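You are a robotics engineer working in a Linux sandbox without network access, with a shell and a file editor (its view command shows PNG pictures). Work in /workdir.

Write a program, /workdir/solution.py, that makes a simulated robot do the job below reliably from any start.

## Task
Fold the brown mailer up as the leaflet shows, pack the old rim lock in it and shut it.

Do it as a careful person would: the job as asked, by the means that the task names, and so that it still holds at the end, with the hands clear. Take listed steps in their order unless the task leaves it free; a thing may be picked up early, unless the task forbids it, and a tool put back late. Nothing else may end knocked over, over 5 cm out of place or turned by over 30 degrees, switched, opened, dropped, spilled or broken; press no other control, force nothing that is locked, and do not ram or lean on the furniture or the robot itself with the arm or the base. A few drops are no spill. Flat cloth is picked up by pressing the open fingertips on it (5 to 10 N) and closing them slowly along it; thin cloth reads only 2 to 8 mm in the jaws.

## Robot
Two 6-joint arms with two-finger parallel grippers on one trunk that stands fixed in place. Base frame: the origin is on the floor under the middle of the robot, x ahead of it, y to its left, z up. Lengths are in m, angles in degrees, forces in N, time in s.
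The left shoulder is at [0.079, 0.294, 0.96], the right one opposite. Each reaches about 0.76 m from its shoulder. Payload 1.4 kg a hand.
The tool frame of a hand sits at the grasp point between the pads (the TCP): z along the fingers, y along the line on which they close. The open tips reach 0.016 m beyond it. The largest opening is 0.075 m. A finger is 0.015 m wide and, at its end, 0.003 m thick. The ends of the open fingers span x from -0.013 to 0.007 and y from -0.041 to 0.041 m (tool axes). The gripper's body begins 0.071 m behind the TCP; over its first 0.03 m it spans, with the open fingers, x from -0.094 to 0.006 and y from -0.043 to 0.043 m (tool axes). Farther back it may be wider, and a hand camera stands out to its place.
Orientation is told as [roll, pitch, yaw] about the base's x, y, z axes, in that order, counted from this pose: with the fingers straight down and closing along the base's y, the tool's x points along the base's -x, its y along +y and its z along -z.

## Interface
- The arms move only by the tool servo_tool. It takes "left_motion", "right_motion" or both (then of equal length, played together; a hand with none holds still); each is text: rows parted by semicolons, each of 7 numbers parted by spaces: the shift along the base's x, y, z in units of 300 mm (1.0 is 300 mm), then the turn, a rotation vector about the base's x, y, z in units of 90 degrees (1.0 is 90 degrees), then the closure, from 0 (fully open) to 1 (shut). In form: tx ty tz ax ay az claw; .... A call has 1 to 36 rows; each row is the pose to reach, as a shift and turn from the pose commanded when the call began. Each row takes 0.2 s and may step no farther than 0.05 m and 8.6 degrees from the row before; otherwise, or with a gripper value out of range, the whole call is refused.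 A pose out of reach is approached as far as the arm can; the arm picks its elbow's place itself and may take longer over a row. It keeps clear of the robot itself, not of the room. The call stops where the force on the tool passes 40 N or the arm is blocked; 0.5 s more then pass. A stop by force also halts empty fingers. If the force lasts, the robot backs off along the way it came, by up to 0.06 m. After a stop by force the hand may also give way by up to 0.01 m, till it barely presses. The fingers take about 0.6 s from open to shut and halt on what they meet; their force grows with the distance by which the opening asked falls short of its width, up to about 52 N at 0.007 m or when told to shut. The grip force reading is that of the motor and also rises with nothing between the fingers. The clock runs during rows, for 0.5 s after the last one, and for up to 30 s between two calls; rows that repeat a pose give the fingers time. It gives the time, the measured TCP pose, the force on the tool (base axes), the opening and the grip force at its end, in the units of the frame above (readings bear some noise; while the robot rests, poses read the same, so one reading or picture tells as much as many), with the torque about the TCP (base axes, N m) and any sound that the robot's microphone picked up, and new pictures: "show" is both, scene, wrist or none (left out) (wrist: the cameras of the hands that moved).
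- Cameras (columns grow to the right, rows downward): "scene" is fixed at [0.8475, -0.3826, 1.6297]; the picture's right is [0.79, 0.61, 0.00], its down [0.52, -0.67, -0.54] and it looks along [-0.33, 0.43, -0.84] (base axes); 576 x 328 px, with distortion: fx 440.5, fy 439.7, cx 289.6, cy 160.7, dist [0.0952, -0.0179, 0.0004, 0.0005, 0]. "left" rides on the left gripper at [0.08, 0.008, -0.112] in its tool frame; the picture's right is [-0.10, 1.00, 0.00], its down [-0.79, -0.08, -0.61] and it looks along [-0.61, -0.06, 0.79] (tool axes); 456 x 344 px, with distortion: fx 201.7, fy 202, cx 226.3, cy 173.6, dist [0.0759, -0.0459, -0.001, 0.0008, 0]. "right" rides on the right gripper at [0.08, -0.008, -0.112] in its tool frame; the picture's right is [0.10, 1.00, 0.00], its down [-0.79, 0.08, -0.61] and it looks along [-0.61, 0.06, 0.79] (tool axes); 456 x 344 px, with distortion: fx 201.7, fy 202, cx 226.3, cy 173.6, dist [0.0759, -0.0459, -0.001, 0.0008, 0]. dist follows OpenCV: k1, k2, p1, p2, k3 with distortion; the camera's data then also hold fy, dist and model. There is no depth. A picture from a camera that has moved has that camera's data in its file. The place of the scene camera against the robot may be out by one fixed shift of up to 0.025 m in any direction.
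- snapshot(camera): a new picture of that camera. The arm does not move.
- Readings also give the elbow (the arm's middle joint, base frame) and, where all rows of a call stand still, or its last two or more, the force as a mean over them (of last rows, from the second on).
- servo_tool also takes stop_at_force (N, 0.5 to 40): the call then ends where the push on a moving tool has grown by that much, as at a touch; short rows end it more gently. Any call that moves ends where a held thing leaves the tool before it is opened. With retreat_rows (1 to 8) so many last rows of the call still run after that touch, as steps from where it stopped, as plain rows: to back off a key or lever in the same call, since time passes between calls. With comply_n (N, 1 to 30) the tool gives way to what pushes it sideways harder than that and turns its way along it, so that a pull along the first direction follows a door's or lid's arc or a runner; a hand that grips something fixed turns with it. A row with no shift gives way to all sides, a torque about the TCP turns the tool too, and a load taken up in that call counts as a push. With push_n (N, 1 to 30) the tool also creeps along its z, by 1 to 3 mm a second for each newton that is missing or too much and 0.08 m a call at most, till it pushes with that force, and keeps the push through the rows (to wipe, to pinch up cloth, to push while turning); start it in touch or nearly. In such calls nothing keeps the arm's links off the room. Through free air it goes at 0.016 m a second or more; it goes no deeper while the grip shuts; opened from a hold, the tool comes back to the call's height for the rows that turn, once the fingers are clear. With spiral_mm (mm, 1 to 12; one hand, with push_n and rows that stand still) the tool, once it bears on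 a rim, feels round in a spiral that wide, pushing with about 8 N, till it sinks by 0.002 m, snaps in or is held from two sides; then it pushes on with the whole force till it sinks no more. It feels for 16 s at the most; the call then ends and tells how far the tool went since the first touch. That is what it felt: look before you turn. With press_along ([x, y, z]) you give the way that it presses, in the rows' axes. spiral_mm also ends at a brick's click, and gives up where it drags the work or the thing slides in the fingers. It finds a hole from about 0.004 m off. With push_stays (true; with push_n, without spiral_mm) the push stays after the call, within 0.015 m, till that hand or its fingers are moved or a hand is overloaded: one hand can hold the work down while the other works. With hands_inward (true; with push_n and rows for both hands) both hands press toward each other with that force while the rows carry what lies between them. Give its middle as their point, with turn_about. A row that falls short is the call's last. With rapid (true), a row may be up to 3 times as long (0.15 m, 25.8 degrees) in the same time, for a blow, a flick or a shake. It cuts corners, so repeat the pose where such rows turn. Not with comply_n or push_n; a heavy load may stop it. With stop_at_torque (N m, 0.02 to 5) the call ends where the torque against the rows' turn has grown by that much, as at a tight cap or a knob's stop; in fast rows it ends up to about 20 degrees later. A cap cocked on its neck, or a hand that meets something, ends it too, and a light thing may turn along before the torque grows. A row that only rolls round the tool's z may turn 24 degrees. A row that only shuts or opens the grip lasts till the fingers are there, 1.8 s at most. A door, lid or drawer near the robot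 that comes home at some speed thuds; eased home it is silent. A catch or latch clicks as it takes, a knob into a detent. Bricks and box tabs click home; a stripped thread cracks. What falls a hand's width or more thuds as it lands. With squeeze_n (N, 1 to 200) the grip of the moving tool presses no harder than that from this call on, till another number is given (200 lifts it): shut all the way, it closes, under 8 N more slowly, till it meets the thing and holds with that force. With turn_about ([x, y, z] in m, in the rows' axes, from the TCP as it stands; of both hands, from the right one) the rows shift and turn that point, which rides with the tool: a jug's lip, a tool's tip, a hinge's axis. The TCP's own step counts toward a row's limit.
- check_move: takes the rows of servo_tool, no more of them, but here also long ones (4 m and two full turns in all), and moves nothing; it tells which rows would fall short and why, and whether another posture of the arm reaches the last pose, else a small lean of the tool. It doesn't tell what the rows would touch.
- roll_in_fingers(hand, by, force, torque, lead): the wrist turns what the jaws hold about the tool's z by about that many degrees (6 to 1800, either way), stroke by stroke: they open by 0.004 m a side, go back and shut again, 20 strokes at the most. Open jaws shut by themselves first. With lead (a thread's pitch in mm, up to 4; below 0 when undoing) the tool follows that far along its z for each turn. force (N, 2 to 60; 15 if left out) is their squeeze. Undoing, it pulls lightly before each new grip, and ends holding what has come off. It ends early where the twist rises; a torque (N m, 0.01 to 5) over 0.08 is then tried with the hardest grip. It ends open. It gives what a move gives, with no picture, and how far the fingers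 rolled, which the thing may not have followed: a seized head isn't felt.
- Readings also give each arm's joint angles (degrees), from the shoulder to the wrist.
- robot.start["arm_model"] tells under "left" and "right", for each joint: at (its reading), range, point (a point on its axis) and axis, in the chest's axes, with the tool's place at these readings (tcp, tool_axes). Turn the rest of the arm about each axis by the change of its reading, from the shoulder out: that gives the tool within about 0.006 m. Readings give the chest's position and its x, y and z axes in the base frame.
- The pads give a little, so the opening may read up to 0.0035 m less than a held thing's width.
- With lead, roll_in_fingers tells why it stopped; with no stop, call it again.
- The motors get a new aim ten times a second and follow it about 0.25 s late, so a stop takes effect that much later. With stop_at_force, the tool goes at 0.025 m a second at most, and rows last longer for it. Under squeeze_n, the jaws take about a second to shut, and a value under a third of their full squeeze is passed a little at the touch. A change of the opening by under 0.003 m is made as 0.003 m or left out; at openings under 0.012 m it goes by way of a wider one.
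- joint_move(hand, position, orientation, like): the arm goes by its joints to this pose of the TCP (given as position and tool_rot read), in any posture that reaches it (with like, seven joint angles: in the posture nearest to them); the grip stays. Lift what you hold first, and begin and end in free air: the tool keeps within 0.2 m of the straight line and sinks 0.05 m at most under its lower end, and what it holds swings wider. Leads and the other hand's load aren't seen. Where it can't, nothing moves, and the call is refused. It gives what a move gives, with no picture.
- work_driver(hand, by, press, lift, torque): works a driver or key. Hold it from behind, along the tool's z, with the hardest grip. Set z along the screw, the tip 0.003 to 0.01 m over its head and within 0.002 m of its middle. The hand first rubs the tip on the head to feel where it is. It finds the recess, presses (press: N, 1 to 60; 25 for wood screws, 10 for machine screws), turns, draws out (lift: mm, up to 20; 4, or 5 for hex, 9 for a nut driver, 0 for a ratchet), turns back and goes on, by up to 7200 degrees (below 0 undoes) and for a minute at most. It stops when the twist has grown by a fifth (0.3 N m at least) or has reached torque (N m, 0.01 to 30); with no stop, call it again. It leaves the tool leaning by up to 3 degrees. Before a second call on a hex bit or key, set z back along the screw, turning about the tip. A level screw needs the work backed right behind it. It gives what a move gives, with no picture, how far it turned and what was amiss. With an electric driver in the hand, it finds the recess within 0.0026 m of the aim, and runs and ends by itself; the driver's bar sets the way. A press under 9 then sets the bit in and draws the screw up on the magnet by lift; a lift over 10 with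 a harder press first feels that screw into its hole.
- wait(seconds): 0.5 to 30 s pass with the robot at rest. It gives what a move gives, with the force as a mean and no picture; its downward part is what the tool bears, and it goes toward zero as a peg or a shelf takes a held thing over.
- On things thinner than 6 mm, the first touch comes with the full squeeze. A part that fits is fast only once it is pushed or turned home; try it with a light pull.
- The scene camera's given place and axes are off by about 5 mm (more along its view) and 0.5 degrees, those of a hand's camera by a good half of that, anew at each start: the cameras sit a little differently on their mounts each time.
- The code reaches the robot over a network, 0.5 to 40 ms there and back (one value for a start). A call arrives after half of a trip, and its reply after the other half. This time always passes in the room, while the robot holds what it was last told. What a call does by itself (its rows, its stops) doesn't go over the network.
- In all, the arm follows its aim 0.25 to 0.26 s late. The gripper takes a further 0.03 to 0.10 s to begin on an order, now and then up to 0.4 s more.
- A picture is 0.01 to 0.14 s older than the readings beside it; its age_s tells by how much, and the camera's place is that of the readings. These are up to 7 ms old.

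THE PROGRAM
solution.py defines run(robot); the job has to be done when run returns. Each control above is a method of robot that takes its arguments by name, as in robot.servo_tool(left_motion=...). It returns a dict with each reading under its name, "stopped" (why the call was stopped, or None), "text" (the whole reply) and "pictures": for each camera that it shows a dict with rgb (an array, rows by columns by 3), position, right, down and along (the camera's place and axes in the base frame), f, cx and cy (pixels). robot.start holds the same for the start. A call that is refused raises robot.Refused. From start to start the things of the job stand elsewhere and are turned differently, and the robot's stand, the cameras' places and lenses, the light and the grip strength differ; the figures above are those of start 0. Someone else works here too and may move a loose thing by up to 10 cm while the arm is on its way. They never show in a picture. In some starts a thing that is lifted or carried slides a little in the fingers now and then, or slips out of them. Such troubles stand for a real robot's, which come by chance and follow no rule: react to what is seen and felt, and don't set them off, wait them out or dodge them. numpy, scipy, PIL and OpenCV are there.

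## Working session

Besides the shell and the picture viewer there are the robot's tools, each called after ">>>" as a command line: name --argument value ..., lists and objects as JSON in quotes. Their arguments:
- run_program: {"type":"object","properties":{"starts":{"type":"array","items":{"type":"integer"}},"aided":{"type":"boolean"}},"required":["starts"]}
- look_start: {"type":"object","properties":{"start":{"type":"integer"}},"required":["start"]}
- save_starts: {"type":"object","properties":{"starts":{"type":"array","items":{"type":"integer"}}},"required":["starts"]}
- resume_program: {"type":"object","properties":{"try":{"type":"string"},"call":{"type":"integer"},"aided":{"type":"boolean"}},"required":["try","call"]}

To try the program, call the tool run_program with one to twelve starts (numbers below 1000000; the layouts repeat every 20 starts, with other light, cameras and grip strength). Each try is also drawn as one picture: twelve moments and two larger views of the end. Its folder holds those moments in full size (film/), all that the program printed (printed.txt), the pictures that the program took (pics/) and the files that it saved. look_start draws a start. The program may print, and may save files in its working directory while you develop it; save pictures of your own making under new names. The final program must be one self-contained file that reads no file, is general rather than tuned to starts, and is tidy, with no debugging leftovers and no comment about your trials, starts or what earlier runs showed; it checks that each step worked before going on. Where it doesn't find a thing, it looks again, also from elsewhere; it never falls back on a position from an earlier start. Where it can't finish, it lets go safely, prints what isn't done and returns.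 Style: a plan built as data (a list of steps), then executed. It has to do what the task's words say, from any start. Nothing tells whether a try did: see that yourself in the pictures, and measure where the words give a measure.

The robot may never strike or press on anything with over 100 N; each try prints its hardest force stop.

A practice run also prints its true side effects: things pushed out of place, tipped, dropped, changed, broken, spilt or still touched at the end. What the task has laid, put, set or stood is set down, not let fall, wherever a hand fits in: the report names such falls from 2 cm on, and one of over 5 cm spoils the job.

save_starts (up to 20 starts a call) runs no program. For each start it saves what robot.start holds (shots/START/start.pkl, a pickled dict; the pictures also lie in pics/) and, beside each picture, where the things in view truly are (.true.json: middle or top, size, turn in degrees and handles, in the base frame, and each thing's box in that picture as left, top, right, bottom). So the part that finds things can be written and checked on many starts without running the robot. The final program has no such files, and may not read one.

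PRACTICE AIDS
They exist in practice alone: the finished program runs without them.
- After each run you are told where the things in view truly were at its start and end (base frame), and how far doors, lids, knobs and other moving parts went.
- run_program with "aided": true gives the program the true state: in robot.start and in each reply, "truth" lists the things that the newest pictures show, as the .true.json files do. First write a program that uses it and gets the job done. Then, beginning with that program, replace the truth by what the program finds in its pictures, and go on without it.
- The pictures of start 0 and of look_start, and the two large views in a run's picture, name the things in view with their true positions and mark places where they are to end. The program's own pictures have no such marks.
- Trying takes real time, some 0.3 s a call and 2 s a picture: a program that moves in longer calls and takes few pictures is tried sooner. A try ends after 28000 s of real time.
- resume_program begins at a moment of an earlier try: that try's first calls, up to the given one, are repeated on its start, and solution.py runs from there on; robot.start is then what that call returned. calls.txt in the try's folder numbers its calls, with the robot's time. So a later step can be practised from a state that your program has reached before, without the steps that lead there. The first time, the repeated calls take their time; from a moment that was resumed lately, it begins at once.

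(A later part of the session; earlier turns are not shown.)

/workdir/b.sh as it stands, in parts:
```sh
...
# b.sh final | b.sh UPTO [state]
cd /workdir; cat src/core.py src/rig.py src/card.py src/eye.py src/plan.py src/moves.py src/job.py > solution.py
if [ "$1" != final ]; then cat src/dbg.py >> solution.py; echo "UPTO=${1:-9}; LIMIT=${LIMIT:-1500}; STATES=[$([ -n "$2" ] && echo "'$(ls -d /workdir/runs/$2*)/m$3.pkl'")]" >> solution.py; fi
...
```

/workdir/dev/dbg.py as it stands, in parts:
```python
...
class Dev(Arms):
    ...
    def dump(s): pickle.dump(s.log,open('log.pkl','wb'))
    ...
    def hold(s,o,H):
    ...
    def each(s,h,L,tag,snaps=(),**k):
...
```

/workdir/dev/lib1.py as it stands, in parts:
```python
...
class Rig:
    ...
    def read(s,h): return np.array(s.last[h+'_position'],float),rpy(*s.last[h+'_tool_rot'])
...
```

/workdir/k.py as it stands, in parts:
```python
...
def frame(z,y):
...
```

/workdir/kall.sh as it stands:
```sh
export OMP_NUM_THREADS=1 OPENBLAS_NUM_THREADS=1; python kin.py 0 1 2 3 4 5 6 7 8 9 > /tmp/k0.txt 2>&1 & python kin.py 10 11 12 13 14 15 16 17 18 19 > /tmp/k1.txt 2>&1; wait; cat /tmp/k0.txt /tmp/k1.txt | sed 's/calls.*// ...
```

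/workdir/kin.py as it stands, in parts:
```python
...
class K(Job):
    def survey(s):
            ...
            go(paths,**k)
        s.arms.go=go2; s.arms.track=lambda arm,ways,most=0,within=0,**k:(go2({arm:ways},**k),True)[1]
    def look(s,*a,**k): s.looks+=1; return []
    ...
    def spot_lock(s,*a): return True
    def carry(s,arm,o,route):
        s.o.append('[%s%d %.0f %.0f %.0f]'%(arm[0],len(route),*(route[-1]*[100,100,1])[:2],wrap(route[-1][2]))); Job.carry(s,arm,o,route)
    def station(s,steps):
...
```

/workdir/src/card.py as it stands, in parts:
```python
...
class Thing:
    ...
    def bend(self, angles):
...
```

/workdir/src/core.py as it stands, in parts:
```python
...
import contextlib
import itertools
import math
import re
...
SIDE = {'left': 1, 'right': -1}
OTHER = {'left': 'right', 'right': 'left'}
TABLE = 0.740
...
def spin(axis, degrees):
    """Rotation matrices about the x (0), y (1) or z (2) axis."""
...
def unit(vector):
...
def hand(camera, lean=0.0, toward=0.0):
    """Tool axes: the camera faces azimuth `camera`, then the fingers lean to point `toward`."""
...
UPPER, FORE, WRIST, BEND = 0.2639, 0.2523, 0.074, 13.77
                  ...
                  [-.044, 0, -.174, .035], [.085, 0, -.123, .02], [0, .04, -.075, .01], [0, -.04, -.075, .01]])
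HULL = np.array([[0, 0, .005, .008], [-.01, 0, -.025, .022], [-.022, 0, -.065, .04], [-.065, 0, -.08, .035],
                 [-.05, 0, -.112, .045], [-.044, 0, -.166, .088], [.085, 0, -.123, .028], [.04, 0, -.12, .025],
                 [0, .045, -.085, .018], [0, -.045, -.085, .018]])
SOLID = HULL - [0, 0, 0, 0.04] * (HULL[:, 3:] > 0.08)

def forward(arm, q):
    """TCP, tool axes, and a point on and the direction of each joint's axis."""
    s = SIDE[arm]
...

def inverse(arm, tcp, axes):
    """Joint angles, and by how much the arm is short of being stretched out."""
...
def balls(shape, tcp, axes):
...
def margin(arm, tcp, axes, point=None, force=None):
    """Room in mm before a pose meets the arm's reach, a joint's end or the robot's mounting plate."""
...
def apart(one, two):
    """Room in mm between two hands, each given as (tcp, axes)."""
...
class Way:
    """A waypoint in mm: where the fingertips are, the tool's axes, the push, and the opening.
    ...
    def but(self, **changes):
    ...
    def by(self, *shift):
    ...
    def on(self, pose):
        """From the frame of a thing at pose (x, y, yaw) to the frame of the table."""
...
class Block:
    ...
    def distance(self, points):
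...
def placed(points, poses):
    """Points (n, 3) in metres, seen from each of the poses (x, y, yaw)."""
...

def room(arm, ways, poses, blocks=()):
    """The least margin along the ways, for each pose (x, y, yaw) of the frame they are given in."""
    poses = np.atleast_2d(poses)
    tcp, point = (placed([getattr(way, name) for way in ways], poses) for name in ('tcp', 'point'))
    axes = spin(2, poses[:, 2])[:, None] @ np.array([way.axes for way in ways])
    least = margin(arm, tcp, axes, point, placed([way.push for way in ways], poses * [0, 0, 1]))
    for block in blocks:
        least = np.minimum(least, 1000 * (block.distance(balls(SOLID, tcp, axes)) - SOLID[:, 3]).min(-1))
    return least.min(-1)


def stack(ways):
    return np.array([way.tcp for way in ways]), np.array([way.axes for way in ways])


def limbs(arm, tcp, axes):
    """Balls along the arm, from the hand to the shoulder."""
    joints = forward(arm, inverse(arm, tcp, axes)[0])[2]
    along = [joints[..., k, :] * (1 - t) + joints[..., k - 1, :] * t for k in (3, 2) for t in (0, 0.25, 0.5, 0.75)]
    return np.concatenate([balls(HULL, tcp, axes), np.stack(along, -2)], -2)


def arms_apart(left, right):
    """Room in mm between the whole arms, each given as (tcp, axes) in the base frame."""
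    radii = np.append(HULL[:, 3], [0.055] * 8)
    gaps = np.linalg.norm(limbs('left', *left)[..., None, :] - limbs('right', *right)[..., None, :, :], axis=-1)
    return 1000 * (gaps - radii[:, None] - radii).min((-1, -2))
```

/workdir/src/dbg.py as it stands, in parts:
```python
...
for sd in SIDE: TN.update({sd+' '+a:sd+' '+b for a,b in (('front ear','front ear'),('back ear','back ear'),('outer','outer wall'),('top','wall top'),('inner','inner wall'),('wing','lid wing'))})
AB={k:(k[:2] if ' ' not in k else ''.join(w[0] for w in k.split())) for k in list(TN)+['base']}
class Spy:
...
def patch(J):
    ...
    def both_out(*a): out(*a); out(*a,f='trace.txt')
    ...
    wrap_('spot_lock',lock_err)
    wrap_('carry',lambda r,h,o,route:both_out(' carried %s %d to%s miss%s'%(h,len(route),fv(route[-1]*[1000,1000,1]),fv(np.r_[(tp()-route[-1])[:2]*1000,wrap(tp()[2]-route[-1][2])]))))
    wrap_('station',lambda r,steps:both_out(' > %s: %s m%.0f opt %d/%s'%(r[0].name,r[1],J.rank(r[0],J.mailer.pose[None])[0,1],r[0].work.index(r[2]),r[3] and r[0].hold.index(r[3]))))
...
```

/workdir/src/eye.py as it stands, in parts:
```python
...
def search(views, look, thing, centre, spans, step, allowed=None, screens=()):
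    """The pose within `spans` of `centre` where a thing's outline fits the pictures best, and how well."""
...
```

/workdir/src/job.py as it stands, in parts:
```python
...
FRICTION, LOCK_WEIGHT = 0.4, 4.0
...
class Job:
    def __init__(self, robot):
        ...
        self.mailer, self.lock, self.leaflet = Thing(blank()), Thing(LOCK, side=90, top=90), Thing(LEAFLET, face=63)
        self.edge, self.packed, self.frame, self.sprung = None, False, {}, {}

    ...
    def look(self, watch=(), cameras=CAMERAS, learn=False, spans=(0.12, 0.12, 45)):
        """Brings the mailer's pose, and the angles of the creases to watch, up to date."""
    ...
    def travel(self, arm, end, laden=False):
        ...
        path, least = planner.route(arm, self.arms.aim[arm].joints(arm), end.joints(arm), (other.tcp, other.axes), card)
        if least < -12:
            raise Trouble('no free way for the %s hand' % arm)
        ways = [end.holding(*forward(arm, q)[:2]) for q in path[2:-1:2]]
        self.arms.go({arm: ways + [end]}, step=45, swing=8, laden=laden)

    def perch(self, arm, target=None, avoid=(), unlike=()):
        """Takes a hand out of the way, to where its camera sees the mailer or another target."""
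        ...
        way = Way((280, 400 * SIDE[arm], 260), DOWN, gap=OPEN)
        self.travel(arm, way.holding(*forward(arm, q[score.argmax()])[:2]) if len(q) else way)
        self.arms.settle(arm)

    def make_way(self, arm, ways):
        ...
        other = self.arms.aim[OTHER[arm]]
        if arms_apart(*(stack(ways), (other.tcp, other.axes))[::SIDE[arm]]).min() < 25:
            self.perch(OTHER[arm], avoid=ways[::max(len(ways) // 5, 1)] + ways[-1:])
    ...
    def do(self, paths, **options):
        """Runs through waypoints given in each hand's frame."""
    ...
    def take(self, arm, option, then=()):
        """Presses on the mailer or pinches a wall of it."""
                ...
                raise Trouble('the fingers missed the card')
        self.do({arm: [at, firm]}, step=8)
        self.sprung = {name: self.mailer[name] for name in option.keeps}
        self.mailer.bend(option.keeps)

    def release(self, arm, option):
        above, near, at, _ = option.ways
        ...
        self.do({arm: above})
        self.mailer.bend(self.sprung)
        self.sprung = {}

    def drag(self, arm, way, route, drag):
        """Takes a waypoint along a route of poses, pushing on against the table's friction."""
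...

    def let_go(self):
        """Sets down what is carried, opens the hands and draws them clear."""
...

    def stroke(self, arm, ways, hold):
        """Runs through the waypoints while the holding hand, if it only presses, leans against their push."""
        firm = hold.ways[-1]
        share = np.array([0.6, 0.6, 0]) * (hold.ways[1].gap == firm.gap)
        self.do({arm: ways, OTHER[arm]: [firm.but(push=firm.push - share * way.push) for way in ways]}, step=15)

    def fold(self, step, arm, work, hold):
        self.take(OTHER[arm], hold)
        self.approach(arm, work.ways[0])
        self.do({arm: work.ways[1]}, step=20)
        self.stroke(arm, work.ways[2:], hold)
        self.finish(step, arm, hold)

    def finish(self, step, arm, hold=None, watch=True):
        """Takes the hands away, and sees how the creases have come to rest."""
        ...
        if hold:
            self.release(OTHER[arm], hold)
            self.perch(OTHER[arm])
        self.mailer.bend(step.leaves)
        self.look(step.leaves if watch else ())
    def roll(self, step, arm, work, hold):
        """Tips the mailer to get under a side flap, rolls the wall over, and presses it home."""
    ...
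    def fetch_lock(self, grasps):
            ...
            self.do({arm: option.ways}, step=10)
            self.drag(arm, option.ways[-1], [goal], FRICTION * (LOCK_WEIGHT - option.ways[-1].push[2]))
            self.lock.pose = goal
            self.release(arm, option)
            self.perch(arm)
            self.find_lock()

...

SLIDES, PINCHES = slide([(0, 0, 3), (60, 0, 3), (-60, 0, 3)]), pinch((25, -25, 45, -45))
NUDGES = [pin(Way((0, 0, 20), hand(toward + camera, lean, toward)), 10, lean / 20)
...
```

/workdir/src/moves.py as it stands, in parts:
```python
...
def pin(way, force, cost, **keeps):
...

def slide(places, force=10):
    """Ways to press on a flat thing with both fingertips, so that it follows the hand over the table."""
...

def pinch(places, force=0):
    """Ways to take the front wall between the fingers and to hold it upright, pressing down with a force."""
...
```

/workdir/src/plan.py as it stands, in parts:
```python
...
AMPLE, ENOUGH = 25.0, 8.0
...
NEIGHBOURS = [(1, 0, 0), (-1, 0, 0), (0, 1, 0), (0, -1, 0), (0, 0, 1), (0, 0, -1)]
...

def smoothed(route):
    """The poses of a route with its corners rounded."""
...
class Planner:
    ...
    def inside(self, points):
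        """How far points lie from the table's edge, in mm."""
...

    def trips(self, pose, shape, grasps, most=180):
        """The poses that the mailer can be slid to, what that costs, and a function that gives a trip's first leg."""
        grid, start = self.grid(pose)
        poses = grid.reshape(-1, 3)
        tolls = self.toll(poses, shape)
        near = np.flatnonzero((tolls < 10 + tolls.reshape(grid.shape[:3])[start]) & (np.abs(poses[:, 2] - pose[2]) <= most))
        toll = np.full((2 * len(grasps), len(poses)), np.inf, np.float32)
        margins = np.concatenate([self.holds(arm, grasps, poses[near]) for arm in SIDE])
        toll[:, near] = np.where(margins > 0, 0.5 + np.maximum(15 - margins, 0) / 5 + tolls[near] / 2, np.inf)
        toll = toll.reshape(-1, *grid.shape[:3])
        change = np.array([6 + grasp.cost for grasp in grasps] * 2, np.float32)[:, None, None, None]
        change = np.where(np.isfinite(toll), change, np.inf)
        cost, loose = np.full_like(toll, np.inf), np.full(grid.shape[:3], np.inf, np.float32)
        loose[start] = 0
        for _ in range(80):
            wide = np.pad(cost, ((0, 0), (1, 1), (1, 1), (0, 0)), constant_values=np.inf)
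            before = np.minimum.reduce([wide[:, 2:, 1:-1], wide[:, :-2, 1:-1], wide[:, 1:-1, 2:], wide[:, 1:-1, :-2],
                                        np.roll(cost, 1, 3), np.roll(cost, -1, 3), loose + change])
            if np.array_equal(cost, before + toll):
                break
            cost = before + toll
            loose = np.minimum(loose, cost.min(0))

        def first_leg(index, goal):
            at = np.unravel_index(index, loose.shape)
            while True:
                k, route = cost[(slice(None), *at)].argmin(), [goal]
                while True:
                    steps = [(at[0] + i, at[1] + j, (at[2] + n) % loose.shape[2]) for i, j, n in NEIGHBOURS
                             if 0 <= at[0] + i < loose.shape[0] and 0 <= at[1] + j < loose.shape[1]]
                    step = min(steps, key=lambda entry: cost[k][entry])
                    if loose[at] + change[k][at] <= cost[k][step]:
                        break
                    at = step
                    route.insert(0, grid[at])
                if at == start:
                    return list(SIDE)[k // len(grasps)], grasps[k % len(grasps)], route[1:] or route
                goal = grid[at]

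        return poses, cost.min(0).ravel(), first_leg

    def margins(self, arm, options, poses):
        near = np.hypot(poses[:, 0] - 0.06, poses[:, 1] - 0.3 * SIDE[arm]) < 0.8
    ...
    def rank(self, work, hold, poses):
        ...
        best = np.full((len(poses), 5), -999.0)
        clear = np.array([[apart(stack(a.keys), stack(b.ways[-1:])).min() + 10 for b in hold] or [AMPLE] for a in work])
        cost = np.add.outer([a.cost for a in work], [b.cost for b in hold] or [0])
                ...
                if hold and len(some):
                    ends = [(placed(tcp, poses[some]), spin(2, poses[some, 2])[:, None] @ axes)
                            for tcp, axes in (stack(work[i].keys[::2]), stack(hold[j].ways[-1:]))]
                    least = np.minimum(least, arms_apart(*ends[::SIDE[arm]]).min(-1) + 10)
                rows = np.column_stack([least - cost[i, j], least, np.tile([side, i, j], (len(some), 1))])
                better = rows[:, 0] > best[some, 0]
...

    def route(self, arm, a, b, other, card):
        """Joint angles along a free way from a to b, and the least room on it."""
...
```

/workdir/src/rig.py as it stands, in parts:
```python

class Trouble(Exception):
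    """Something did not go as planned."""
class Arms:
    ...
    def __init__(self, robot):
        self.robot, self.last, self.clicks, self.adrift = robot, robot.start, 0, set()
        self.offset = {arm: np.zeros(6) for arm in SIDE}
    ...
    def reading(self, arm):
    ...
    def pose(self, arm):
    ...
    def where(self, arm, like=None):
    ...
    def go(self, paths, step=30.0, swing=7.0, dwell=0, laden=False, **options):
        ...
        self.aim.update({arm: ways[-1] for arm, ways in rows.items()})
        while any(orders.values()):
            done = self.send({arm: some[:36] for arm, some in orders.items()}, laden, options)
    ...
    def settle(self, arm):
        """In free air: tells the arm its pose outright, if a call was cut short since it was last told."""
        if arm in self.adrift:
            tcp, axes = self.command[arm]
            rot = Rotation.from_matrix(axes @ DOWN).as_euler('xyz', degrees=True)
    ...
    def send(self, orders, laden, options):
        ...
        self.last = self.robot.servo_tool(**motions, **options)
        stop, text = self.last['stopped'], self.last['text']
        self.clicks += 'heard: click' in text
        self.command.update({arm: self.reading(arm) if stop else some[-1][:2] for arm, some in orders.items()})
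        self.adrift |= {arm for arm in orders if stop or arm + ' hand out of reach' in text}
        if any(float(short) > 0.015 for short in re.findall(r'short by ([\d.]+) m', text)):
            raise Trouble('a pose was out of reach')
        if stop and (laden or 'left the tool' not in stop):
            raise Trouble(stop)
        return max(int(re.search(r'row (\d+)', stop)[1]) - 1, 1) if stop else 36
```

```bash
cd /workdir; cat > /tmp/a.py <<'E'
import sys; sys.path.insert(0,'/workdir')
from lib import *
import glob
D=pickle.load(open('runs/062_start18/D.pkl','rb')); print(len(D)); C=collections.Counter(); X=[]
for st,S,P,M,t in D:
    m=re.search(r'\(row (\d+): ([^;]*); short by ([\d.]+) m and ([\d.]+)',t)
    rows=re.search(r'short: row ([\d, ]+)',t)
    if not m: C['free']+=1; X.append((st,S,P[-1],M[-1],0)); continue
    k=int(m[1]); C[m[2][:30],k==1]+=1
    if 'other arm' in m[2] and k>1:
        d=unit(P[-1]-P[0]); X.append((st,S,P[k-1]-d*float(m[3]),M[k-1],1,float(m[3]),float(m[4])))
print(C)
g=np.array([arms_apart(*(x[1],(x[2],x[3]))[::SIDE[x[0]]]) for x in X]); b=np.array([x[4] for x in X])
print(np.percentile(g[b==1],[0,1,5,25,50,75,95,99,100]).round(), np.percentile(g[b==0],[0,5,25,50,75,95,100]).round())
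print(np.percentile([x[5:] for x in X if x[4]],[0,25,50,75,100],axis=0))
pickle.dump(X,open('/tmp/X.pkl','wb'))
E
python /tmp/a.py
```

```text
1600
Counter({('the arm would meet the other a', False): 1061, 'free': 496, ('the arm would meet the other a', True): 22, ("the arm would meet the robot's", True): 17, ('joint 4 at its end (1 is at th', True): 3, ('joint 6 at its end (1 is at th', True): 1})
[-78. -69. -62. -44. -32. -17.   3.  20.  44.] [-75. -57. -41. -23.  -8.  13.  38.]
[[0.003 0.   ]
 [0.005 0.   ]
 [0.006 0.   ]
 [0.008 0.   ]
 [0.009 0.   ]]
```

```bash
cd /workdir; cat > fitb.py <<'E'
from lib import *
X=pickle.load(open('/tmp/X.pkl','rb'))
def frames(arm,tcp,axes):
    s=SIDE[arm]; q=inverse(arm,tcp,axes)[0]; j=forward(arm,q)[2]; sw=spin(2,-s*q[:,0]); M=np.diag([1,s,1.])
    O=np.stack([tcp,j[:,4],j[:,3],j[:,2]],1)*1000
    A=np.stack([axes,sw@spin(1,q[:,1]+q[:,2]+q[:,3]),sw@spin(1,q[:,1]+q[:,2]-BEND),sw@spin(1,q[:,1])],1)@M
    return O,A
Lf=[(x[1],(x[2],x[3]))[::SIDE[x[0]]] for x in X]; b=np.array([x[4] for x in X])
OL,AL=frames('left',*map(np.array,zip(*[l[0] for l in Lf]))); OR,AR=frames('right',*map(np.array,zip(*[l[1] for l in Lf])))
def gaps(F,B):
    a=OL[:,F]+np.einsum('nkij,kj->nki',AL[:,F],B[:,:3]); c=OR[:,F]+np.einsum('nkij,kj->nki',AR[:,F],B[:,:3])
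    d=a[:,:,None]-c[:,None]; n=np.linalg.norm(d,axis=-1); G=n-B[:,3,None]-B[:,3]; k=G.reshape(len(G),-1).argmin(1); i,j=np.divmod(k,len(F)); r=np.arange(len(G))
    return G[r,i,j],i,j,d[r,i,j]/n[r,i,j,None]
def loss(g): 
    w=np.where(g>0,3.*b,1.); return (w*g*g).mean(),w
def fit(F,B,it=25):
    B=B.copy(); lam=8
    g,i,j,u=gaps(F,B); l,w=loss(g)
    for _ in range(it):
        J=np.zeros((len(g),len(F),4)); r=np.arange(len(g))
        np.add.at(J,(r,i),np.c_[np.einsum('ni,nij->nj',u,AL[r,F[i]]),-np.ones(len(g))]); np.add.at(J,(r,j),np.c_[-np.einsum('ni,nij->nj',u,AR[r,F[j]]),-np.ones(len(g))])
        J=J.reshape(len(g),-1); st=-np.linalg.solve(J.T@(w[:,None]*J)+lam*np.eye(J.shape[1]),J.T@(w*g)).reshape(-1,4)
        N=B+st; N[:,3]=N[:,3].clip(6,75); g2,i2,j2,u2=gaps(F,N); l2,w2=loss(g2)
        if l2<l: B,g,i,j,u,l,w=N,g2,i2,j2,u2,l2,w2; lam=max(lam/1.5,2)
        else: lam*=4
    return B,l
rng=np.random.default_rng(int(sys.argv[1]))
F=np.array([0]*10+[1]*3+[2]*3); B=np.vstack([HULL*1000,[[0,0,0,40],[0,0,-40,40],[0,0,-74,45],[0,0,-60,45],[0,0,-130,45],[0,0,-200,45]]]); B[5,3]=50
B,l=fit(F,B); print(l); t=time.time()
while time.time()-t<150:
    k=rng.integers(2,len(F)); F2,B2=F.copy(),B.copy(); m=rng.integers(len(F)); F2[k]=F[m]; B2[k]=B[m]+np.r_[rng.normal(0,30,3),0]; B2[k,3]=rng.uniform(15,45)
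    B2,l2=fit(F2,B2,10)
    if l2<l: F,B,l=F2,B2,l2
B,l=fit(F,B,40); g,i,j,_=gaps(F,B); print(l,np.percentile(g[b==1],[0,1,5,25,50,75,95,99,100]).round(),np.percentile(g[b==0],[0,5,25,50]).round())
cnt=np.bincount(np.r_[i[b==1],j[b==1]],minlength=len(F))
for k in np.argsort(F,kind='stable'): print(F[k],B[k].round().astype(int).tolist(),cnt[k])
E
export OMP_NUM_THREADS=1 OPENBLAS_NUM_THREADS=1; python fitb.py 1 > /tmp/f1 & python fitb.py 2 > /tmp/f2; wait; paste /tmp/f1 /tmp/f2
```

```text
138.80041677639423	138.80041677639423
20.477618829005632 [-20. -11.  -8.  -4.  -1.   1.   5.   8.  12.] [-24.  -5.   2.   8.]	16.77827370083842 [-18. -11.  -8.  -4.  -1.   1.   5.   7.  12.] [-16.  -4.   3.   8.]
0 [79, -2, -15, 6] 17	0 [23, -4, 6, 7] 18
0 [0, -41, -75, 6] 36	0 [-46, -27, -44, 8] 30
0 [-96, -20, -91, 6] 44	0 [-85, 35, -67, 9] 55
0 [-87, -31, -54, 7] 59	0 [-103, 4, -81, 6] 40
0 [-43, 0, -162, 35] 148	0 [94, 5, -118, 12] 128
0 [86, 6, -124, 17] 155	0 [-87, -42, -76, 7] 75
0 [-98, 4, -111, 6] 27	0 [-10, -43, -80, 7] 56
0 [-90, 27, -57, 11] 76	0 [-94, -6, -49, 6] 35
0 [-48, -51, -81, 6] 61	0 [45, 3, -129, 6] 30
0 [-17, -21, -13, 7] 20	1 [-89, -29, -1, 6] 220
1 [7, 0, -83, 47] 136	1 [-2, 3, 3, 38] 152
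1 [-72, -4, 7, 29] 642	1 [-66, 3, 9, 33] 463
1 [-66, 3, -18, 35] 380	1 [-62, 3, -20, 37] 375
1 [-7, -2, -60, 46] 227	1 [1, -2, -71, 50] 352
2 [-63, -15, -211, 75] 34	2 [-41, -37, -212, 49] 28
2 [-21, 10, -83, 45] 60	2 [-23, 7, -87, 44] 65
```

```bash
cd /workdir; sed -n '1,/^rng=/p' fitb.py > /tmp/fb.py; cat >> /tmp/fb.py <<'E'
F=np.array([0]*11+[1]*3+[2]*4+[3]*3)
B=np.array([[0,0,5,8],[-12,0,-25,20],[-22,0,-65,36],[-68,15,-75,30],[-68,-15,-75,30],[-44,0,-115,36],[-44,0,-162,35],[86,0,-122,19],[42,0,-122,15],[-10,38,-80,12],[-10,-38,-80,12],
 [-70,0,6,33],[-62,0,-20,37],[0,0,-73,49],[-15,0,-55,42],[-25,0,-110,42],[-35,0,-165,42],[-35,0,-225,55],[0,0,0,55],[0,0,-80,50],[0,0,-160,50]],float)
def show(B):
    g,i,j,_=gaps(F,B); print(loss(g)[0].round(1),np.percentile(g[b==1],[0,1,5,25,50,75,95,99,100]).round(),np.percentile(g[b==0],[0,5,25,50]).round()); return np.bincount(np.r_[i[b==1],j[b==1]],minlength=len(F))
show(B); B0=B.copy(); l=loss(gaps(F,B)[0])[0]
for it in range(5000):
    N=B.copy(); k=rng.integers(2,18); d=rng.integers(-3,4,4)*[1,0,1,1]; N[k]+=d
    for p in((3,4),(9,10)):
        if k in p: N[p[0]+p[1]-k]+=d; e=rng.integers(-2,3); N[p[0],1]+=e; N[p[1],1]-=e
    l2=loss(gaps(F,N)[0])[0]+.004*((N-B0)**2).sum()
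    if l2<l: B,l=N,l2
c=show(B)
for f,x,n in zip(F,B,c): print(f,x.astype(int).tolist(),n)
E
cp /tmp/fb.py fb.py; python fb.py 1
```

```text
194.4 [-54. -40. -29. -10.  -4.   0.   6.  11.  31.] [-46. -34. -17.  -4.]
42.1 [-22. -16. -11.  -5.  -2.   1.   7.  11.  16.] [-29. -11.  -3.   4.]
0 [0, 0, 5, 8] 13
0 [-12, 0, -25, 20] 54
0 [-25, 0, -65, 13] 15
0 [-86, 26, -71, 14] 82
0 [-86, -26, -71, 14] 151
0 [-44, 0, -124, 17] 16
0 [-45, 0, -160, 36] 122
0 [90, 0, -120, 12] 141
0 [42, 0, -122, 4] 25
0 [-11, 40, -78, 8] 11
0 [-11, -40, -78, 8] 61
1 [-70, 0, 7, 33] 615
1 [-67, 0, -21, 35] 408
1 [-2, 0, -72, 50] 285
2 [-13, 0, -51, 39] 59
2 [-28, 0, -109, 36] 36
2 [-36, 0, -165, 42] 3
2 [-38, 0, -222, 75] 25
3 [0, 0, 0, 55] 0
3 [0, 0, -80, 50] 0
3 [0, 0, -160, 50] 0
```

```bash
cd /workdir; cat > /tmp/a.py <<'E'
import pickle,glob,re,collections
C=collections.Counter()
def walk(x,d=0):
    if isinstance(x,str): yield x
    elif isinstance(x,dict):
        for v in x.values(): yield from walk(v,d+1)
    elif isinstance(x,(list,tuple)) and d<5:
        for v in x: yield from walk(v,d+1)
n=0
for f in sorted(glob.glob('runs/0[0-5]*/log.pkl'))+glob.glob('runs/061*/log.pkl'):
    try: L=pickle.load(open(f,'rb'))
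    except Exception as e: continue
    for t in walk(L):
        for line in t.split('\n'):
            if 'out of reach' in line:
                m=re.search(r'can: row ([\d, ]+) \(row \d+: ([^;]*); short by ([\d.]+)',line)
                if m: C[m[2][:28],',' in m[1]]+=1
                if n<3 and m and ',' in m[1]: print(f,line[:300]); n+=1
print(C)
E
python /tmp/a.py; grep -h "out of reach" runs/0[2-6]*/out.txt | cut -c1-230 | awk 'NR%6==0' | head -12; cat runs/061*/printed.txt | head
```

```text
Counter({('the arm would meet the robot', False): 6, ('the arm would meet the other', False): 4, ('joint 4 at its end (1 is at ', False): 3})
TROUBLE 27 a pose was out of reach
break the back crease: a pose was out of reach
```

```bash
cd /workdir; python - <<'E'
import re
def sub(f,a,b,n=1):
    s=open('src/'+f).read(); assert s.count(a)>=1,(f,a); open('src/'+f,'w').write(s.replace(a,b) if n==0 else s.replace(a,b,n))
s=open('src/core.py').read()
a=s.index('HULL = np.array'); b=s.index('def forward')
s=s[:a]+'''HULL = np.array([[0, 0, .005, .008], [-.012, 0, -.025, .02], [-.022, 0, -.065, .03], [-.078, .022, -.073, .022],
                 [-.078, -.022, -.073, .022], [-.044, 0, -.118, .03], [-.045, 0, -.16, .038], [.086, 0, -.121, .019],
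                 [.042, 0, -.122, .012], [-.011, .04, -.078, .012], [-.011, -.04, -.078, .012]])
RADII = np.append(HULL[:, 3], [0.035, 0.037, 0.051, 0.042, 0.04, 0.045, 0.075, 0.055, 0.05])


'''+s[b:]
a=s.index('def room('); b=s.index('def stack')
s=s[:a]+'''def room(arm, ways, poses, blocks=()):
    """The least margin along the ways, for each pose (x, y, yaw) of the frame they are given in."""
    poses = np.atleast_2d(poses)
    tcp, axes = stack(ways, poses)
    least = margin(arm, tcp, axes, placed([way.point for way in ways], poses),
                   placed([way.push for way in ways], poses * [0, 0, 1])).min(-1)
    some = least > -20
    at = limbs(arm, tcp[some], axes[some])[..., :14, :]
    for block in blocks:
        least[some] = np.minimum(least[some], 1000 * (block.distance(at) - RADII[:14]).min((-1, -2)))
    return least


def stack(ways, poses=None):
    """The tool's poses at these waypoints, if need be for each pose of the frame they are given in."""
    tcp, axes = np.array([way.tcp for way in ways]), np.array([way.axes for way in ways])
    return (tcp, axes) if poses is None else (placed(tcp, poses), spin(2, poses[:, 2])[:, None] @ axes)


def limbs(arm, tcp, axes):
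    """The centres of balls that cover the hand, the wrist's motor, the forearm and the upper arm."""
    _, _, origins, directions = forward(arm, inverse(arm, tcp, axes)[0])
    shoulder, elbow, knuckle, wrist = (origins[..., k, :] for k in range(1, 5))
    motor, fore = SIDE[arm] * directions[..., 4, :], (elbow - knuckle) / FORE
    ridge = np.cross(directions[..., 2, :], fore)
    centres = [wrist + 0.07 * motor + 0.1 * (wrist - knuckle), wrist + 0.067 * motor - 0.28 * (wrist - knuckle), knuckle]
    centres += [knuckle + along * fore + up * ridge for along, up in ((.051, .013), (.109, .028), (.165, .036), (.222, .038))]
    centres += [elbow + t * (shoulder - elbow) for t in (0.2, 0.55)]
    return np.concatenate([balls(HULL, tcp, axes), np.stack(centres, -2)], -2)


def arms_apart(left, right):
    """Room in mm between the whole arms, each given as (tcp, axes) in the base frame."""
    gaps = np.linalg.norm(limbs('left', *left)[..., None, :] - limbs('right', *right)[..., None, :, :], axis=-1)
    return 1000 * (gaps - RADII[:, None] - RADII).min((-1, -2)) - 10
'''
open('src/core.py','w').write(s)

# rig
s=open('src/rig.py').read()
a=s.index("        stop, text = self.last['stopped']")
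s=s[:a]+'''        stop, text = self.last['stopped'], self.last['text']
        self.clicks += 'heard: click' in text
        short = {arm: (int(row), float(by)) for arm, row, by in re.findall(SHORT, text)}
        done = min([row for row, _ in short.values()] + [36])
        for arm, some in orders.items():
            tcp, axes, _ = some[:done][-1]
            if arm in short:
                tcp = tcp + short[arm][1] * unit(self.reading(arm)[0] - tcp)
            self.command[arm] = self.reading(arm) if stop else (tcp, axes)
        self.adrift |= set(orders if stop else short)
        self.shortfall += sum(by for _, by in short.values())
        if self.shortfall > 0.025:
            raise Trouble('a pose was out of reach')
        if stop and (laden or 'left the tool' not in stop):
            raise Trouble(stop)
        return max(int(re.search(r'row (\\d+)', stop)[1]) - 1, 1) if stop else done
'''
s=s.replace('''class Trouble(Exception):''','''SHORT = r'(left|right) hand out of reach.*?\\(row (\\d+):.*?short by ([\\d.]+) m'


class Trouble(Exception):''')
s=s.replace("self.robot, self.last, self.clicks, self.adrift = robot, robot.start, 0, set()","self.robot, self.last, self.clicks, self.adrift, self.shortfall = robot, robot.start, 0, set(), 0.0")
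s=s.replace("        while any(orders.values()):","        self.shortfall = 0.0\n        while any(orders.values()):")
open('src/rig.py','w').write(s)
E
cat > /tmp/a.py <<'E'
import sys; sys.path.insert(0,'/workdir')
from lib import *
X=pickle.load(open('/tmp/X.pkl','rb'))
g=np.array([arms_apart(*(x[1],(x[2],x[3]))[::SIDE[x[0]]]) for x in X]); b=np.array([x[4] for x in X])
print(np.percentile(g[b==1],[0,1,5,25,50,75,95,99,100]).round(), np.percentile(g[b==0],[0,5,25,50,75,95,100]).round())
E
python /tmp/a.py; grep -n SOLID src/*.py | cut -c1-170; cat u1.py | cut -c1-250
```

```text
[-53. -40. -33. -22. -17. -14.  -7.  -4.   1.] [-45. -36. -23. -13.  -4.  15.  37.]
src/plan.py:131:        at = placed(balls(SOLID[:2], *stack(ways)).reshape(-1, 3), poses)
src/plan.py:168:                at = balls(SOLID, *stack([way.on(source) for way in take.ways[::2]])).reshape(-1, 3)
src/plan.py:170:                clear = np.minimum(1000 * (gaps - np.tile(np.maximum(SOLID[:, 3], 0.055), 2)).min(-1), reach)
src/plan.py:180:        at = balls(SOLID, tcp, axes)
src/plan.py:183:        return np.minimum.reduce([1000 * (np.min(gaps, 0) - SOLID[:, 3]).min(-1), margin(arm, tcp, axes) + 25,
from lib import *
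import sys
ims=[]; OUT={}
for i in range(20):
    st=start(i); T=truth(i); arms=Arms(R(st)); eyes=Eyes(arms); V=[eyes.view(c,st['pictures'][c]) for c in CAMERAS]; t=time.time()
    m=Thing(blank()); m.pose,sc=search(V,'brown',m,(.42,.1,0),(.26,.42,175),.025); p0=m.pose; t1=time.time()
    q=eyes.fit(V,m,np.r_[30,30,8,np.full(17,.01)],rough=V,learn=True); t2=time.time()
    e=table_edge(V,m.pose); ins=lambda P:P[:,:2]@e[:2]-e[2]
    lf=Thing(LEAFLET,face=63); ya=np.degrees(np.arctan2(e[1],e[0]))-90; lf.pose,s2=search(V,'white',lf,(*(m.pose[:2]+.35*e[:2]),ya),(.35,.35,45),.025,lambda P:ins(P)>.3,(m,)); t3=time.time()
    lk=Thing(LOCK,side=90,top=90); lk.pose,s3=search(V,'dark',lk,(.5,.05,0),(.33,.55,85),.012,lambda P:(ins(P)>.02)&(ins(P)<.55),(m,lf)); t4=time.time()
    d=lambda th,n,w=360:'%4.0f %4.0f %3.0f'%(*(1000*(th[:2]-T[n]['centre'][:2])),(th[2]-T[n]['yaw']+w/2)%w-w/2) if n in T else '   -    -   -'
    print('%2d'%i,d(p0,'brown mailer'),'%.2f |'%sc,d(m.pose,'brown mailer'),q.ravel(),'| edge %.1f %.3f'%(ya,e[2]),'| leaf',d(lf.pose,'mailer leaflet'),'%.2f %.3f %.0f'%(s2,ins(lf.pose[None])[0],lf.pose[2]-ya),'| lock',d(lk.pose,'old rim lock',180),'
    OUT[i]=(e,lf.pose); ims.append([draw(v,(m,lk,lf),e) for v in V])
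pickle.dump(OUT,open('layouts.pkl','wb')); pickle.dump(ims,open('/tmp/ims.pkl','wb'))
save('v/a.png',grid([cv2.resize(a[2],None,fx=.8,fy=.8,interpolation=cv2.INTER_AREA) for a in ims],4))
```

```bash
cd /workdir; cat > ed.py <<'E'
def sub(f,a,b):
    s=open('/workdir/src/'+f).read(); assert s.count(a)==1,(f,s.count(a),a); open('/workdir/src/'+f,'w').write(s.replace(a,b))
def cut(f,a,b,new):
    s=open('/workdir/src/'+f).read(); assert s.count(a)==1,(f,s.count(a),a); i=s.index(a); j=s.index(b,i+1) if b else len(s); open('/workdir/src/'+f,'w').write(s[:i]+new+s[j:])
E
python - <<'E'
from ed import *
sub('plan.py','balls(SOLID[:2], *stack(ways))','balls(HULL[:2], *stack(ways))')
sub('plan.py','at = balls(SOLID, *stack([way.on(source)','at = balls(HULL, *stack([way.on(source)')
sub('plan.py','np.maximum(SOLID[:, 3], 0.055)','np.maximum(HULL[:, 3], 0.055)')
cut('plan.py','        at = balls(SOLID, tcp, axes)','    def route','''        at = limbs(arm, tcp, axes)
        gaps = [block.distance(at) for block in self.blocks]
        gaps += [np.where(self.inside(at) > -60, at[..., 2] - TABLE, 1), card.query(at, distance_upper_bound=0.2)[0]]
        return np.minimum.reduce([1000 * (np.min(gaps, 0) - RADII).min(-1), margin(arm, tcp, axes) + 25,
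                                  arms_apart(*((tcp, axes), other)[::SIDE[arm]])])

''')
cut('plan.py','    def trips(','    def margins','''    def trips(self, pose, shape, grasps, most=180):
        """The poses that the mailer can be slid to, what that costs, and a function that gives a trip's first leg."""
        grid, start = self.grid(pose)
        poses = grid.reshape(-1, 3)
        tolls = self.toll(poses, shape)
        near = np.flatnonzero((tolls < 10 + tolls.reshape(grid.shape[:3])[start]) & (np.abs(poses[:, 2] - pose[2]) <= most))
        best = functools.cache(lambda arm, options: self.holds(arm, options, poses[near]).max(0))
        margins = np.array([np.min([best(*pair) for pair in grasp.hands.items()], 0) for grasp in grasps])
        toll = np.full((len(grasps), len(poses)), np.inf, np.float32)
        toll[:, near] = np.where(margins > 0, 0.5 + np.maximum(15 - margins, 0) / 5 + tolls[near] / 2, np.inf)
        toll = toll.reshape(-1, *grid.shape[:3])
        change, turning = np.array([(6 + grasp.cost, 0 if grasp.turns else np.inf) for grasp in grasps],
                                   np.float32).T[..., None, None, None]
        change = np.where(np.isfinite(toll), change, np.inf)
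        cost, loose = np.full_like(toll, np.inf), np.full(grid.shape[:3], np.inf, np.float32)
        loose[start] = 0
        for _ in range(80):
            wide = np.pad(cost, ((0, 0), (1, 1), (1, 1), (0, 0)), constant_values=np.inf)
            before = np.minimum.reduce([wide[:, 2:, 1:-1], wide[:, :-2, 1:-1], wide[:, 1:-1, 2:], wide[:, 1:-1, :-2],
                                        np.roll(cost, 1, 3) + turning, np.roll(cost, -1, 3) + turning, loose + change])
            if np.array_equal(cost, before + toll):
                break
            cost = before + toll
            loose = np.minimum(loose, cost.min(0))

        def first_leg(index, goal):
            at = np.unravel_index(index, loose.shape)
            while True:
                k, route = cost[(slice(None), *at)].argmin(), [goal]
                while True:
                    steps = [(at[0] + i, at[1] + j, (at[2] + n) % loose.shape[2]) for i, j, n in NEIGHBOURS
                             if 0 <= at[0] + i < loose.shape[0] and 0 <= at[1] + j < loose.shape[1]
                             and (grasps[k].turns or not n)]
                    step = min(steps, key=lambda entry: cost[k][entry])
                    if loose[at] + change[k][at] <= cost[k][step]:
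                        break
                    at = step
                    route.insert(0, grid[at])
                if at == start:
                    return self.along(grasps[k], smoothed([pose, *(route[1:] or route)]))
                goal = grid[at]

        return poses, cost.min(0).ravel(), first_leg

    def along(self, grasp, route):
        """The options of a grasp that take the mailer farthest along a route, and that part of the route."""
        route[:, 2] = route[:, 2] if grasp.turns else route[0, 2]
        holds = [[(option, margins) for option, margins in zip(options, self.holds(arm, options, route))]
                 for arm, options in grasp.hands.items()]
        ranked = []
        for options, margins in (zip(*choice) for choice in itertools.product(*holds)):
            least = np.min(margins, 0)
            if len(options) > 1 and least[0] > -5:
                ends = (stack(option.ways[::3], route) for option in options)
                least = np.minimum(least, arms_apart(*ends).min(-1))
            least = np.minimum.accumulate(np.minimum(least, AMPLE))
            ranked.append((10 * (least > 0).sum() + least.mean() - sum(option.cost for option in options), options, least))
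        _, options, least = max(ranked, key=lambda entry: entry[0])
        return dict(zip(grasp.hands, options)), route[1:max((least > -3).sum(), 2)]

''')
sub('plan.py','''def smoothed(route):''','''class Grasp:
    """The options of each hand that takes part in sliding the mailer, and whether they can turn it."""

    def __init__(self, hands, cost, turns=True):
        self.hands, self.cost, self.turns = {arm: tuple(options) for arm, options in hands.items()}, cost, turns


def smoothed(route):''')
cut('plan.py','''                    ends = [(placed(tcp, poses[some])''','                rows = np.column_stack([least - cost[i, j]','''                    ends = stack(work[i].keys[::2], poses[some]), stack(hold[j].ways[-1:], poses[some])
                    least = np.minimum(least, arms_apart(*ends[::SIDE[arm]]).min(-1) + 5)
''')
sub('plan.py','apart(stack(a.keys), stack(b.ways[-1:])).min() + 10','apart(stack(a.keys), stack(b.ways[-1:])).min() + 5')
sub('core.py','import itertools\n','import functools\nimport itertools\n')
cut('moves.py','def slide(','def pinch(','''def fingertip(u, v, force=7, z=3, lean=(10, 30, 45, -15)):
    """Ways to press on a flat thing with the shut fingers, so that it follows the hand over the table."""
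    return [pin(Way((u, v, z), hand(camera, sway, camera + 180)), force, abs(sway - 15) / 10)
            for camera in range(0, 360, 45) for sway in lean]


def slides():
    """One hand only shifts the flat blank; it takes two, far apart, to turn it."""
    left, right, lid, middle = fingertip(-112, 20), fingertip(112, 20), fingertip(0, 170), fingertip(0, -10)
    pairs = (left, right), (lid, right), (left, lid), (lid, middle), (middle, lid)
    return ([Grasp({arm: options}, 2, False) for arm in SIDE for options in (middle, lid)]
            + [Grasp(dict(zip(SIDE, pair)), 2 + k / 2) for k, pair in enumerate(pairs)])


''')
sub('moves.py','''def fingertip(u, v, force=7, z=3, lean=(10, 30, 45, -15)):''','''def fingertip(u, v):''')
sub('moves.py','''Way((u, v, z), hand(camera, sway, camera + 180)), force, abs(sway - 15) / 10)
            for camera in range(0, 360, 45) for sway in lean]''','''Way((u, v, 3), hand(camera, sway, camera + 180)), 7, abs(sway - 15) / 10)
            for camera in range(0, 360, 45) for sway in (10, 30, 45, -15)]''')
sub('job.py',"SLIDES, PINCHES = slide([(0, 0, 3), (60, 0, 3), (-60, 0, 3)]), pinch((25, -25, 45, -45))",
"SLIDES, PINCHES = slides(), [Grasp({arm: [option]}, option.cost) for arm in SIDE for option in pinch((25, -25, 45, -45))]")
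cut('job.py','    def drag(','    def let_go','''    def drag(self, ways, route, load=0.0):
        """Takes each hand's waypoint along a route of poses, pushing on against the table's friction."""
        paths = {}
        for arm, way in ways.items():
            path, drag = [way.on(pose) for pose in (self.frame[arm], *route)], FRICTION * (load - way.push[2])
            pushes = [way.push + drag * unit(b.at - a.at) for a, b in zip(path, path[1:])]
            paths[arm] = [each.but(push=push) for each, push in zip(path, pushes + pushes[-1:])]
            self.frame[arm] = route[-1]
        self.arms.go(paths, step=15 if drag else 25)
        for arm in paths if drag else ():
            self.arms.track(arm, paths[arm][-1:], most=3, within=4)

    def carry(self, options, route):
        """Slides the mailer along a route; empty and held by a wall, it is lifted a little."""
        ways = {arm: option.ways[-1] for arm, option in options.items()}
        for arm, option in options.items():
            self.take(arm, option, [ways[arm].on(pose) for pose in route])
        self.drag({arm: way.by(0, 0, 0 if way.push.any() or self.packed else 4) for arm, way in ways.items()},
                  route, LOCK_WEIGHT * self.packed)
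        self.mailer.pose = route[-1]
        self.release(options)
        self.look(['base'] if 8 < self.mailer['back'] < 45 else [])

''')
cut('job.py','    def release(','    def drag(','''    def release(self, options):
        """Lets go of what these options hold, and takes the hands away."""
        self.arms.go({arm: self.arms.where(arm) for arm in options})
        self.do({arm: option.ways[1] for arm, option in options.items()}, dwell=2, squeeze_n=200)
        self.do({arm: option.ways[0] for arm, option in options.items()})
        self.mailer.bend(self.sprung)
        self.sprung, self.busy = {}, set()
        for arm in options:
            self.perch(arm)

''')
sub('job.py','''        self.do({arm: [at, firm]}, step=8)
''','''        self.do({arm: [at, firm]}, step=8)
        self.busy.add(arm)
''')
sub('job.py',"self.edge, self.packed, self.frame, self.sprung = None, False, {}, {}","self.edge, self.packed, self.frame, self.sprung, self.busy = None, False, {}, {}, set()")
sub('job.py','''            self.release(OTHER[arm], hold)
            self.perch(OTHER[arm])
''','''            self.release({OTHER[arm]: hold})
''')
sub('job.py','''            self.drag(arm, option.ways[-1], [goal], FRICTION * (LOCK_WEIGHT - option.ways[-1].push[2]))
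            self.lock.pose = goal
            self.release(arm, option)
            self.perch(arm)
''','''            self.drag({arm: option.ways[-1]}, [goal], LOCK_WEIGHT)
            self.lock.pose = goal
            self.release({arm: option})
''')
sub('job.py','''        if arms_apart(*(stack(ways), (other.tcp, other.axes))[::SIDE[arm]]).min() < 25:''','''        if not self.busy and arms_apart(*(stack(ways), (other.tcp, other.axes))[::SIDE[arm]]).min() < 25:''')
sub('job.py','''        self.mailer.bend(self.sprung)
        for arm in SIDE:
            way, width''','''        self.mailer.bend(self.sprung)
        self.sprung, self.busy = {}, set()
        for arm in SIDE:
            way, width''')
sub('job.py','''        if least < -12:''','''        if least < -8:''')
sub('job.py','''        self.arms.go({arm: ways + [end]}, step=45, swing=8, laden=laden)
''','''        self.arms.go({arm: ways + [end]}, step=45, swing=8, laden=laden)
        self.arms.settle(arm)
''')
sub('job.py','''if len(q) else way)
        self.arms.settle(arm)
''','''if len(q) else way)
''')
sub('rig.py','''        """In free air: tells the arm its pose outright, if a call was cut short since it was last told."""
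        if arm in self.adrift:
''','''        """In free air: tells the arm its pose outright, if a call was cut short or it is not where it should be."""
        if arm in self.adrift or math.dist(self.where(arm).at, self.aim[arm].at) > 15:
''')
cut('job.py','    def stroke(','    def fold(','''    def stroke(self, arm, ways, hold):
        """Runs through the waypoints while the holding hand, if it only presses, leans against their push.

        Where the fingers are to stay a while at a place, they first push as hard as it takes to get there."""
        firm = hold.ways[-1]
        share = np.array([0.6, 0.6, 0]) * (hold.ways[1].gap == firm.gap)
        for exact, some in itertools.groupby(ways, lambda way: way.stay and not way.push[2] < -10):
            some = [way.but(stay=0) if exact else way for way in some]
            self.do({arm: some, OTHER[arm]: [firm.but(push=firm.push - share * way.push) for way in some]}, step=15)
            if exact:
                self.arms.track(arm, [some[-1].on(self.frame[arm])], most=4)
                self.arms.go({arm: self.arms.aim[arm].but(stay=exact)})

''')
E
grep -n "stay" src/*.py | cut -c1-200
```

```text
src/core.py:165:    def __init__(self, at, axes, push=(0, 0, 0), gap=0.0, finger=0.0, stay=0.0):
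src/core.py:167:        self.gap, self.finger, self.stay = gap, finger, stay
src/core.py:176:        return self.but(push=(0, 0, 0), stay=0)
src/job.py:273:        Where the fingers are to stay a while at a place, they first push as hard as it takes to get there."""
src/job.py:276:        for exact, some in itertools.groupby(ways, lambda way: way.stay and not way.push[2] < -10):
src/job.py:277:            some = [way.but(stay=0) if exact else way for way in some]
src/job.py:281:                self.arms.go({arm: self.arms.aim[arm].but(stay=exact)})
src/moves.py:110:        ways += lift_edge(u, FRONT, 47.5, (10, 25, 40), axes) + over[:-1] + [over[-1].but(stay=2)] + eased(over[:-1])
src/moves.py:121:        ways += over[:-1] + [over[-1].but(push=(0, 7, -20), stay=2 * SET)] + eased(over[3:5])
src/moves.py:128:    """The shut fingers sweep an ear round its upright crease, far past square, so that it stays in."""
src/moves.py:143:        ways += [ways.pop().but(stay=SET), ways[-1].slack().by(25, -5, 45), ways[-1].slack().by(80, 0, 85)]
src/moves.py:202:                               at(-46, 116, 4.5).but(stay=3), at(-25, 90, 3), at(-8, 66), last, last.by(*last.axes[:, 2] * -50)],
src/rig.py:44:            pause = round(5 * max(ways[k + 1].stay for ways in paths.values() if k + 1 < len(ways)))
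```

```bash
cd /workdir; python - <<'E'
from ed import *
sub('job.py','lambda way: way.stay and not way.push[2] < -10','lambda way: way.stay * (way.push[2] > -10)')
sub('dbg.py',"""lambda r,h,o,route:both_out(' carried %s %d to%s miss%s'%(h,""","""lambda r,o,route:both_out(' carried %s %d to%s miss%s'%('+'.join(o),""")
sub('dbg.py',"AB={k:(k[:2] if ' ' not in k else","AB={k:({'base':'tilt'}.get(k,k[:2]) if ' ' not in k else")
s=open('kin.py').read()
s=s.replace("def carry(s,arm,o,route):","def carry(s,o,route):").replace("%(arm[0],len(route)","%(''.join(a[0] for a in o),len(route)").replace("Job.carry(s,arm,o,route)","Job.carry(s,o,route)").replace("if c<-8","if c<-3")
s=s.replace("s.arms.go=go2;","s.arms.go=go2; s.arms.settle=lambda arm:None;")
open('kin.py','w').write(s)
E
time bash kall.sh
```

```text
0 [lr4 42 -2 -38] 1r25 2r19 3l25 [l6 47 0 -83] 4r25 4l25 4r25 4l25 5r25 5l25 fetch140 [l13 34 15 -113] 6l24 7l25 7r13 8r25 9r25 | t571 cpu37 
1 [l4 34 22 -9] 1r25 2r25 3l13 [l11 41 24 -84] 4r25 4r25 4l23 4l23 5r25 5l13 [l17 34 29 96] 6l25 7r15 [l13 31 37 -129] 7r25 8l14 9l25 | t554 cpu23 
2 [lr8 31 16 -4] !c-44 1r25 2r25 3l22 [l12 41 24 -79] 4r25 4r25 4l18 4l16 5r18 !m-5 [l1 41 21 -79] 5l24 [l15 33 24 86] 6l25 7l18 7r16 [l5 33 24 161] 8l25 9l25 | t583 cpu40 
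3 [lr10 37 -13 -46] 1r25 2r25 3l22 [l12 44 2 -91] 4r25 4l25 4r25 4l22 5r25 5l25 6r19 [l2 42 -1 -91] 7l25 7r18 8r17 9r25 | t570 cpu32 
4 [lr14 34 -11 -40] !c-81 1r25 2r25 3l18 [l6 42 -11 -85] 4r25 4r25 4l25 4l20 5r25 5l21 [l12 37 11 -100] 6r25 7l25 7r17 8r25 9r25 | t550 cpu48 
5 [l8 31 -5 -9] 1r24 2r23 3l25 [r13 31 -0 126] 4r25 4r21 [r18 41 10 -84] 4r25 4r25 5r13 5l13 6r25 7r25 [l2 38 10 -99] 7l25 8r25 9r25 | t575 cpu50 
6 [l4 39 1 -20] 1r25 2r25 3l25 [l8 44 4 -95] 4l25 4l25 4r25 4r18 5l25 5r25 6r15 [l4 39 9 -95] 7l25 7r25 8r25 9r25 | t531 cpu28 
7 [lr10 32 -9 -39] !c-25 1r21 2r19 [l13 34 -1 6] 3l25 [l20 42 -14 -84] 4r25 4r25 4l19 4l19 5r25 5l19 [l15 32 9 -114] 6r25 7l25 [l4 32 6 -69] 7r25 8l17 9l25 | t590 cpu48 
8 [lr3 31 28 -20] [lr5 34 23 10] 1r24 2r24 3l19 [l12 40 26 -80] 4r25 4r25 4l23 4l20 5r17 5l17 [l16 35 24 85] 6l25 7r25 7l21 [l8 35 29 -5] 8l25 9l25 | t598 cpu33 
9 [l3 35 27 46] [lr9 35 17 1] 1r25 2r25 3l25 [l10 40 22 -89] 4r25 4l25 4r25 4l25 5r25 5l22 [r5 35 19 -119] 6l25 7r23 7l22 8r25 9r25 | t571 cpu24 
10 [lr9 31 -7 -1] !c-19 1r17 2r17 3l25 [l21 41 -14 -91] 4l25 4l25 4r22 4r14 5r25 5l25 [l10 34 -2 -121] 6r25 7l25 [l4 34 -2 -61] 7r25 8l25 9l25 | t577 cpu54 
11 [lr5 41 -10 -34] 1r25 2r25 3l25 [l7 46 -7 -94] 4l25 4l25 4r25 4r25 5l25 5r25 fetch110 [l7 41 5 -94] 6r25 7l25 7r25 8r19 9r25 | t573 cpu50 
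12 [lr11 29 -6 -34] !c-103 !c-9 !c-9 1r14 2r13 [l3 31 -1 -34] 3l21 4r10 !c-11 [l6 34 -1 -109] 4l25 4l16 [l7 36 -8 -64] !c-6 4r25 5r25 [l7 39 2 -94] 5l24 [l6 31 7 -109] 6r25 7l14 [l3 31 7 -64] 7r25 8l24 9l25 | t635 cpu74 
13 [lr8 37 18 -59] 1r20 2r20 [l11 47 20 31] 3l25 4r19 4r16 [l11 39 20 -89] 4r25 4r25 5l25 5r22 6r25 7r25 [l5 39 10 -104] 7l25 8r25 9r25 | t573 cpu50 
14 [l7 35 5 -24] !c-3 !c-3 !c-12 1r23 2r22 3l25 [l9 45 5 -99] 4l25 4l25 4r25 4r15 5l25 5r23 [r11 35 20 -114] 6l25 7r25 7l25 8r25 9r25 | t530 cpu29 
15 [l6 33 17 -14] 1r25 2r25 3l14 [l11 40 20 -89] 4r25 4l25 4r25 4l25 5r25 5l14 [l16 35 25 91] 6l24 7r23 7l17 [l5 35 25 166] 8l25 9l25 | t572 cpu32 
16 [lr9 34 0 -33] !c-70 1r25 2r25 3l22 [l10 44 5 -93] 4l25 4l25 4r25 4r14 5l25 5r25 [l8 37 15 -108] 6r25 7l25 7r16 8r25 9r25 | t540 cpu31 
17 [lr5 31 8 0] 1r15 2r15 3l25 [l14 39 21 -90] 4r25 4l25 4l25 4r23 5l25 5r18 6r25 7r25 [l4 36 16 -105] 7l25 8r25 9r25 | t524 cpu42 
18 [lr9 35 -13 -43] !c-47 1r25 2r25 3l13 [l12 42 -13 -88] 4r25 4l25 4l25 4r21 5r25 5l25 [l11 37 10 -88] 6r25 7r25 [l5 32 7 -118] 7l25 8r25 9r16 | t553 cpu40 
19 [l8 36 -13 -44] 1r25 2r24 3l23 [l8 44 -13 -89] 4r25 4l25 4l25 4r22 5r25 5l25 [r18 31 17 -104] 6r25 7l15 7r14 8r25 9r19 | t543 cpu31 
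real	7m12.932s
user	12m43.917s
sys	0m14.084s
```

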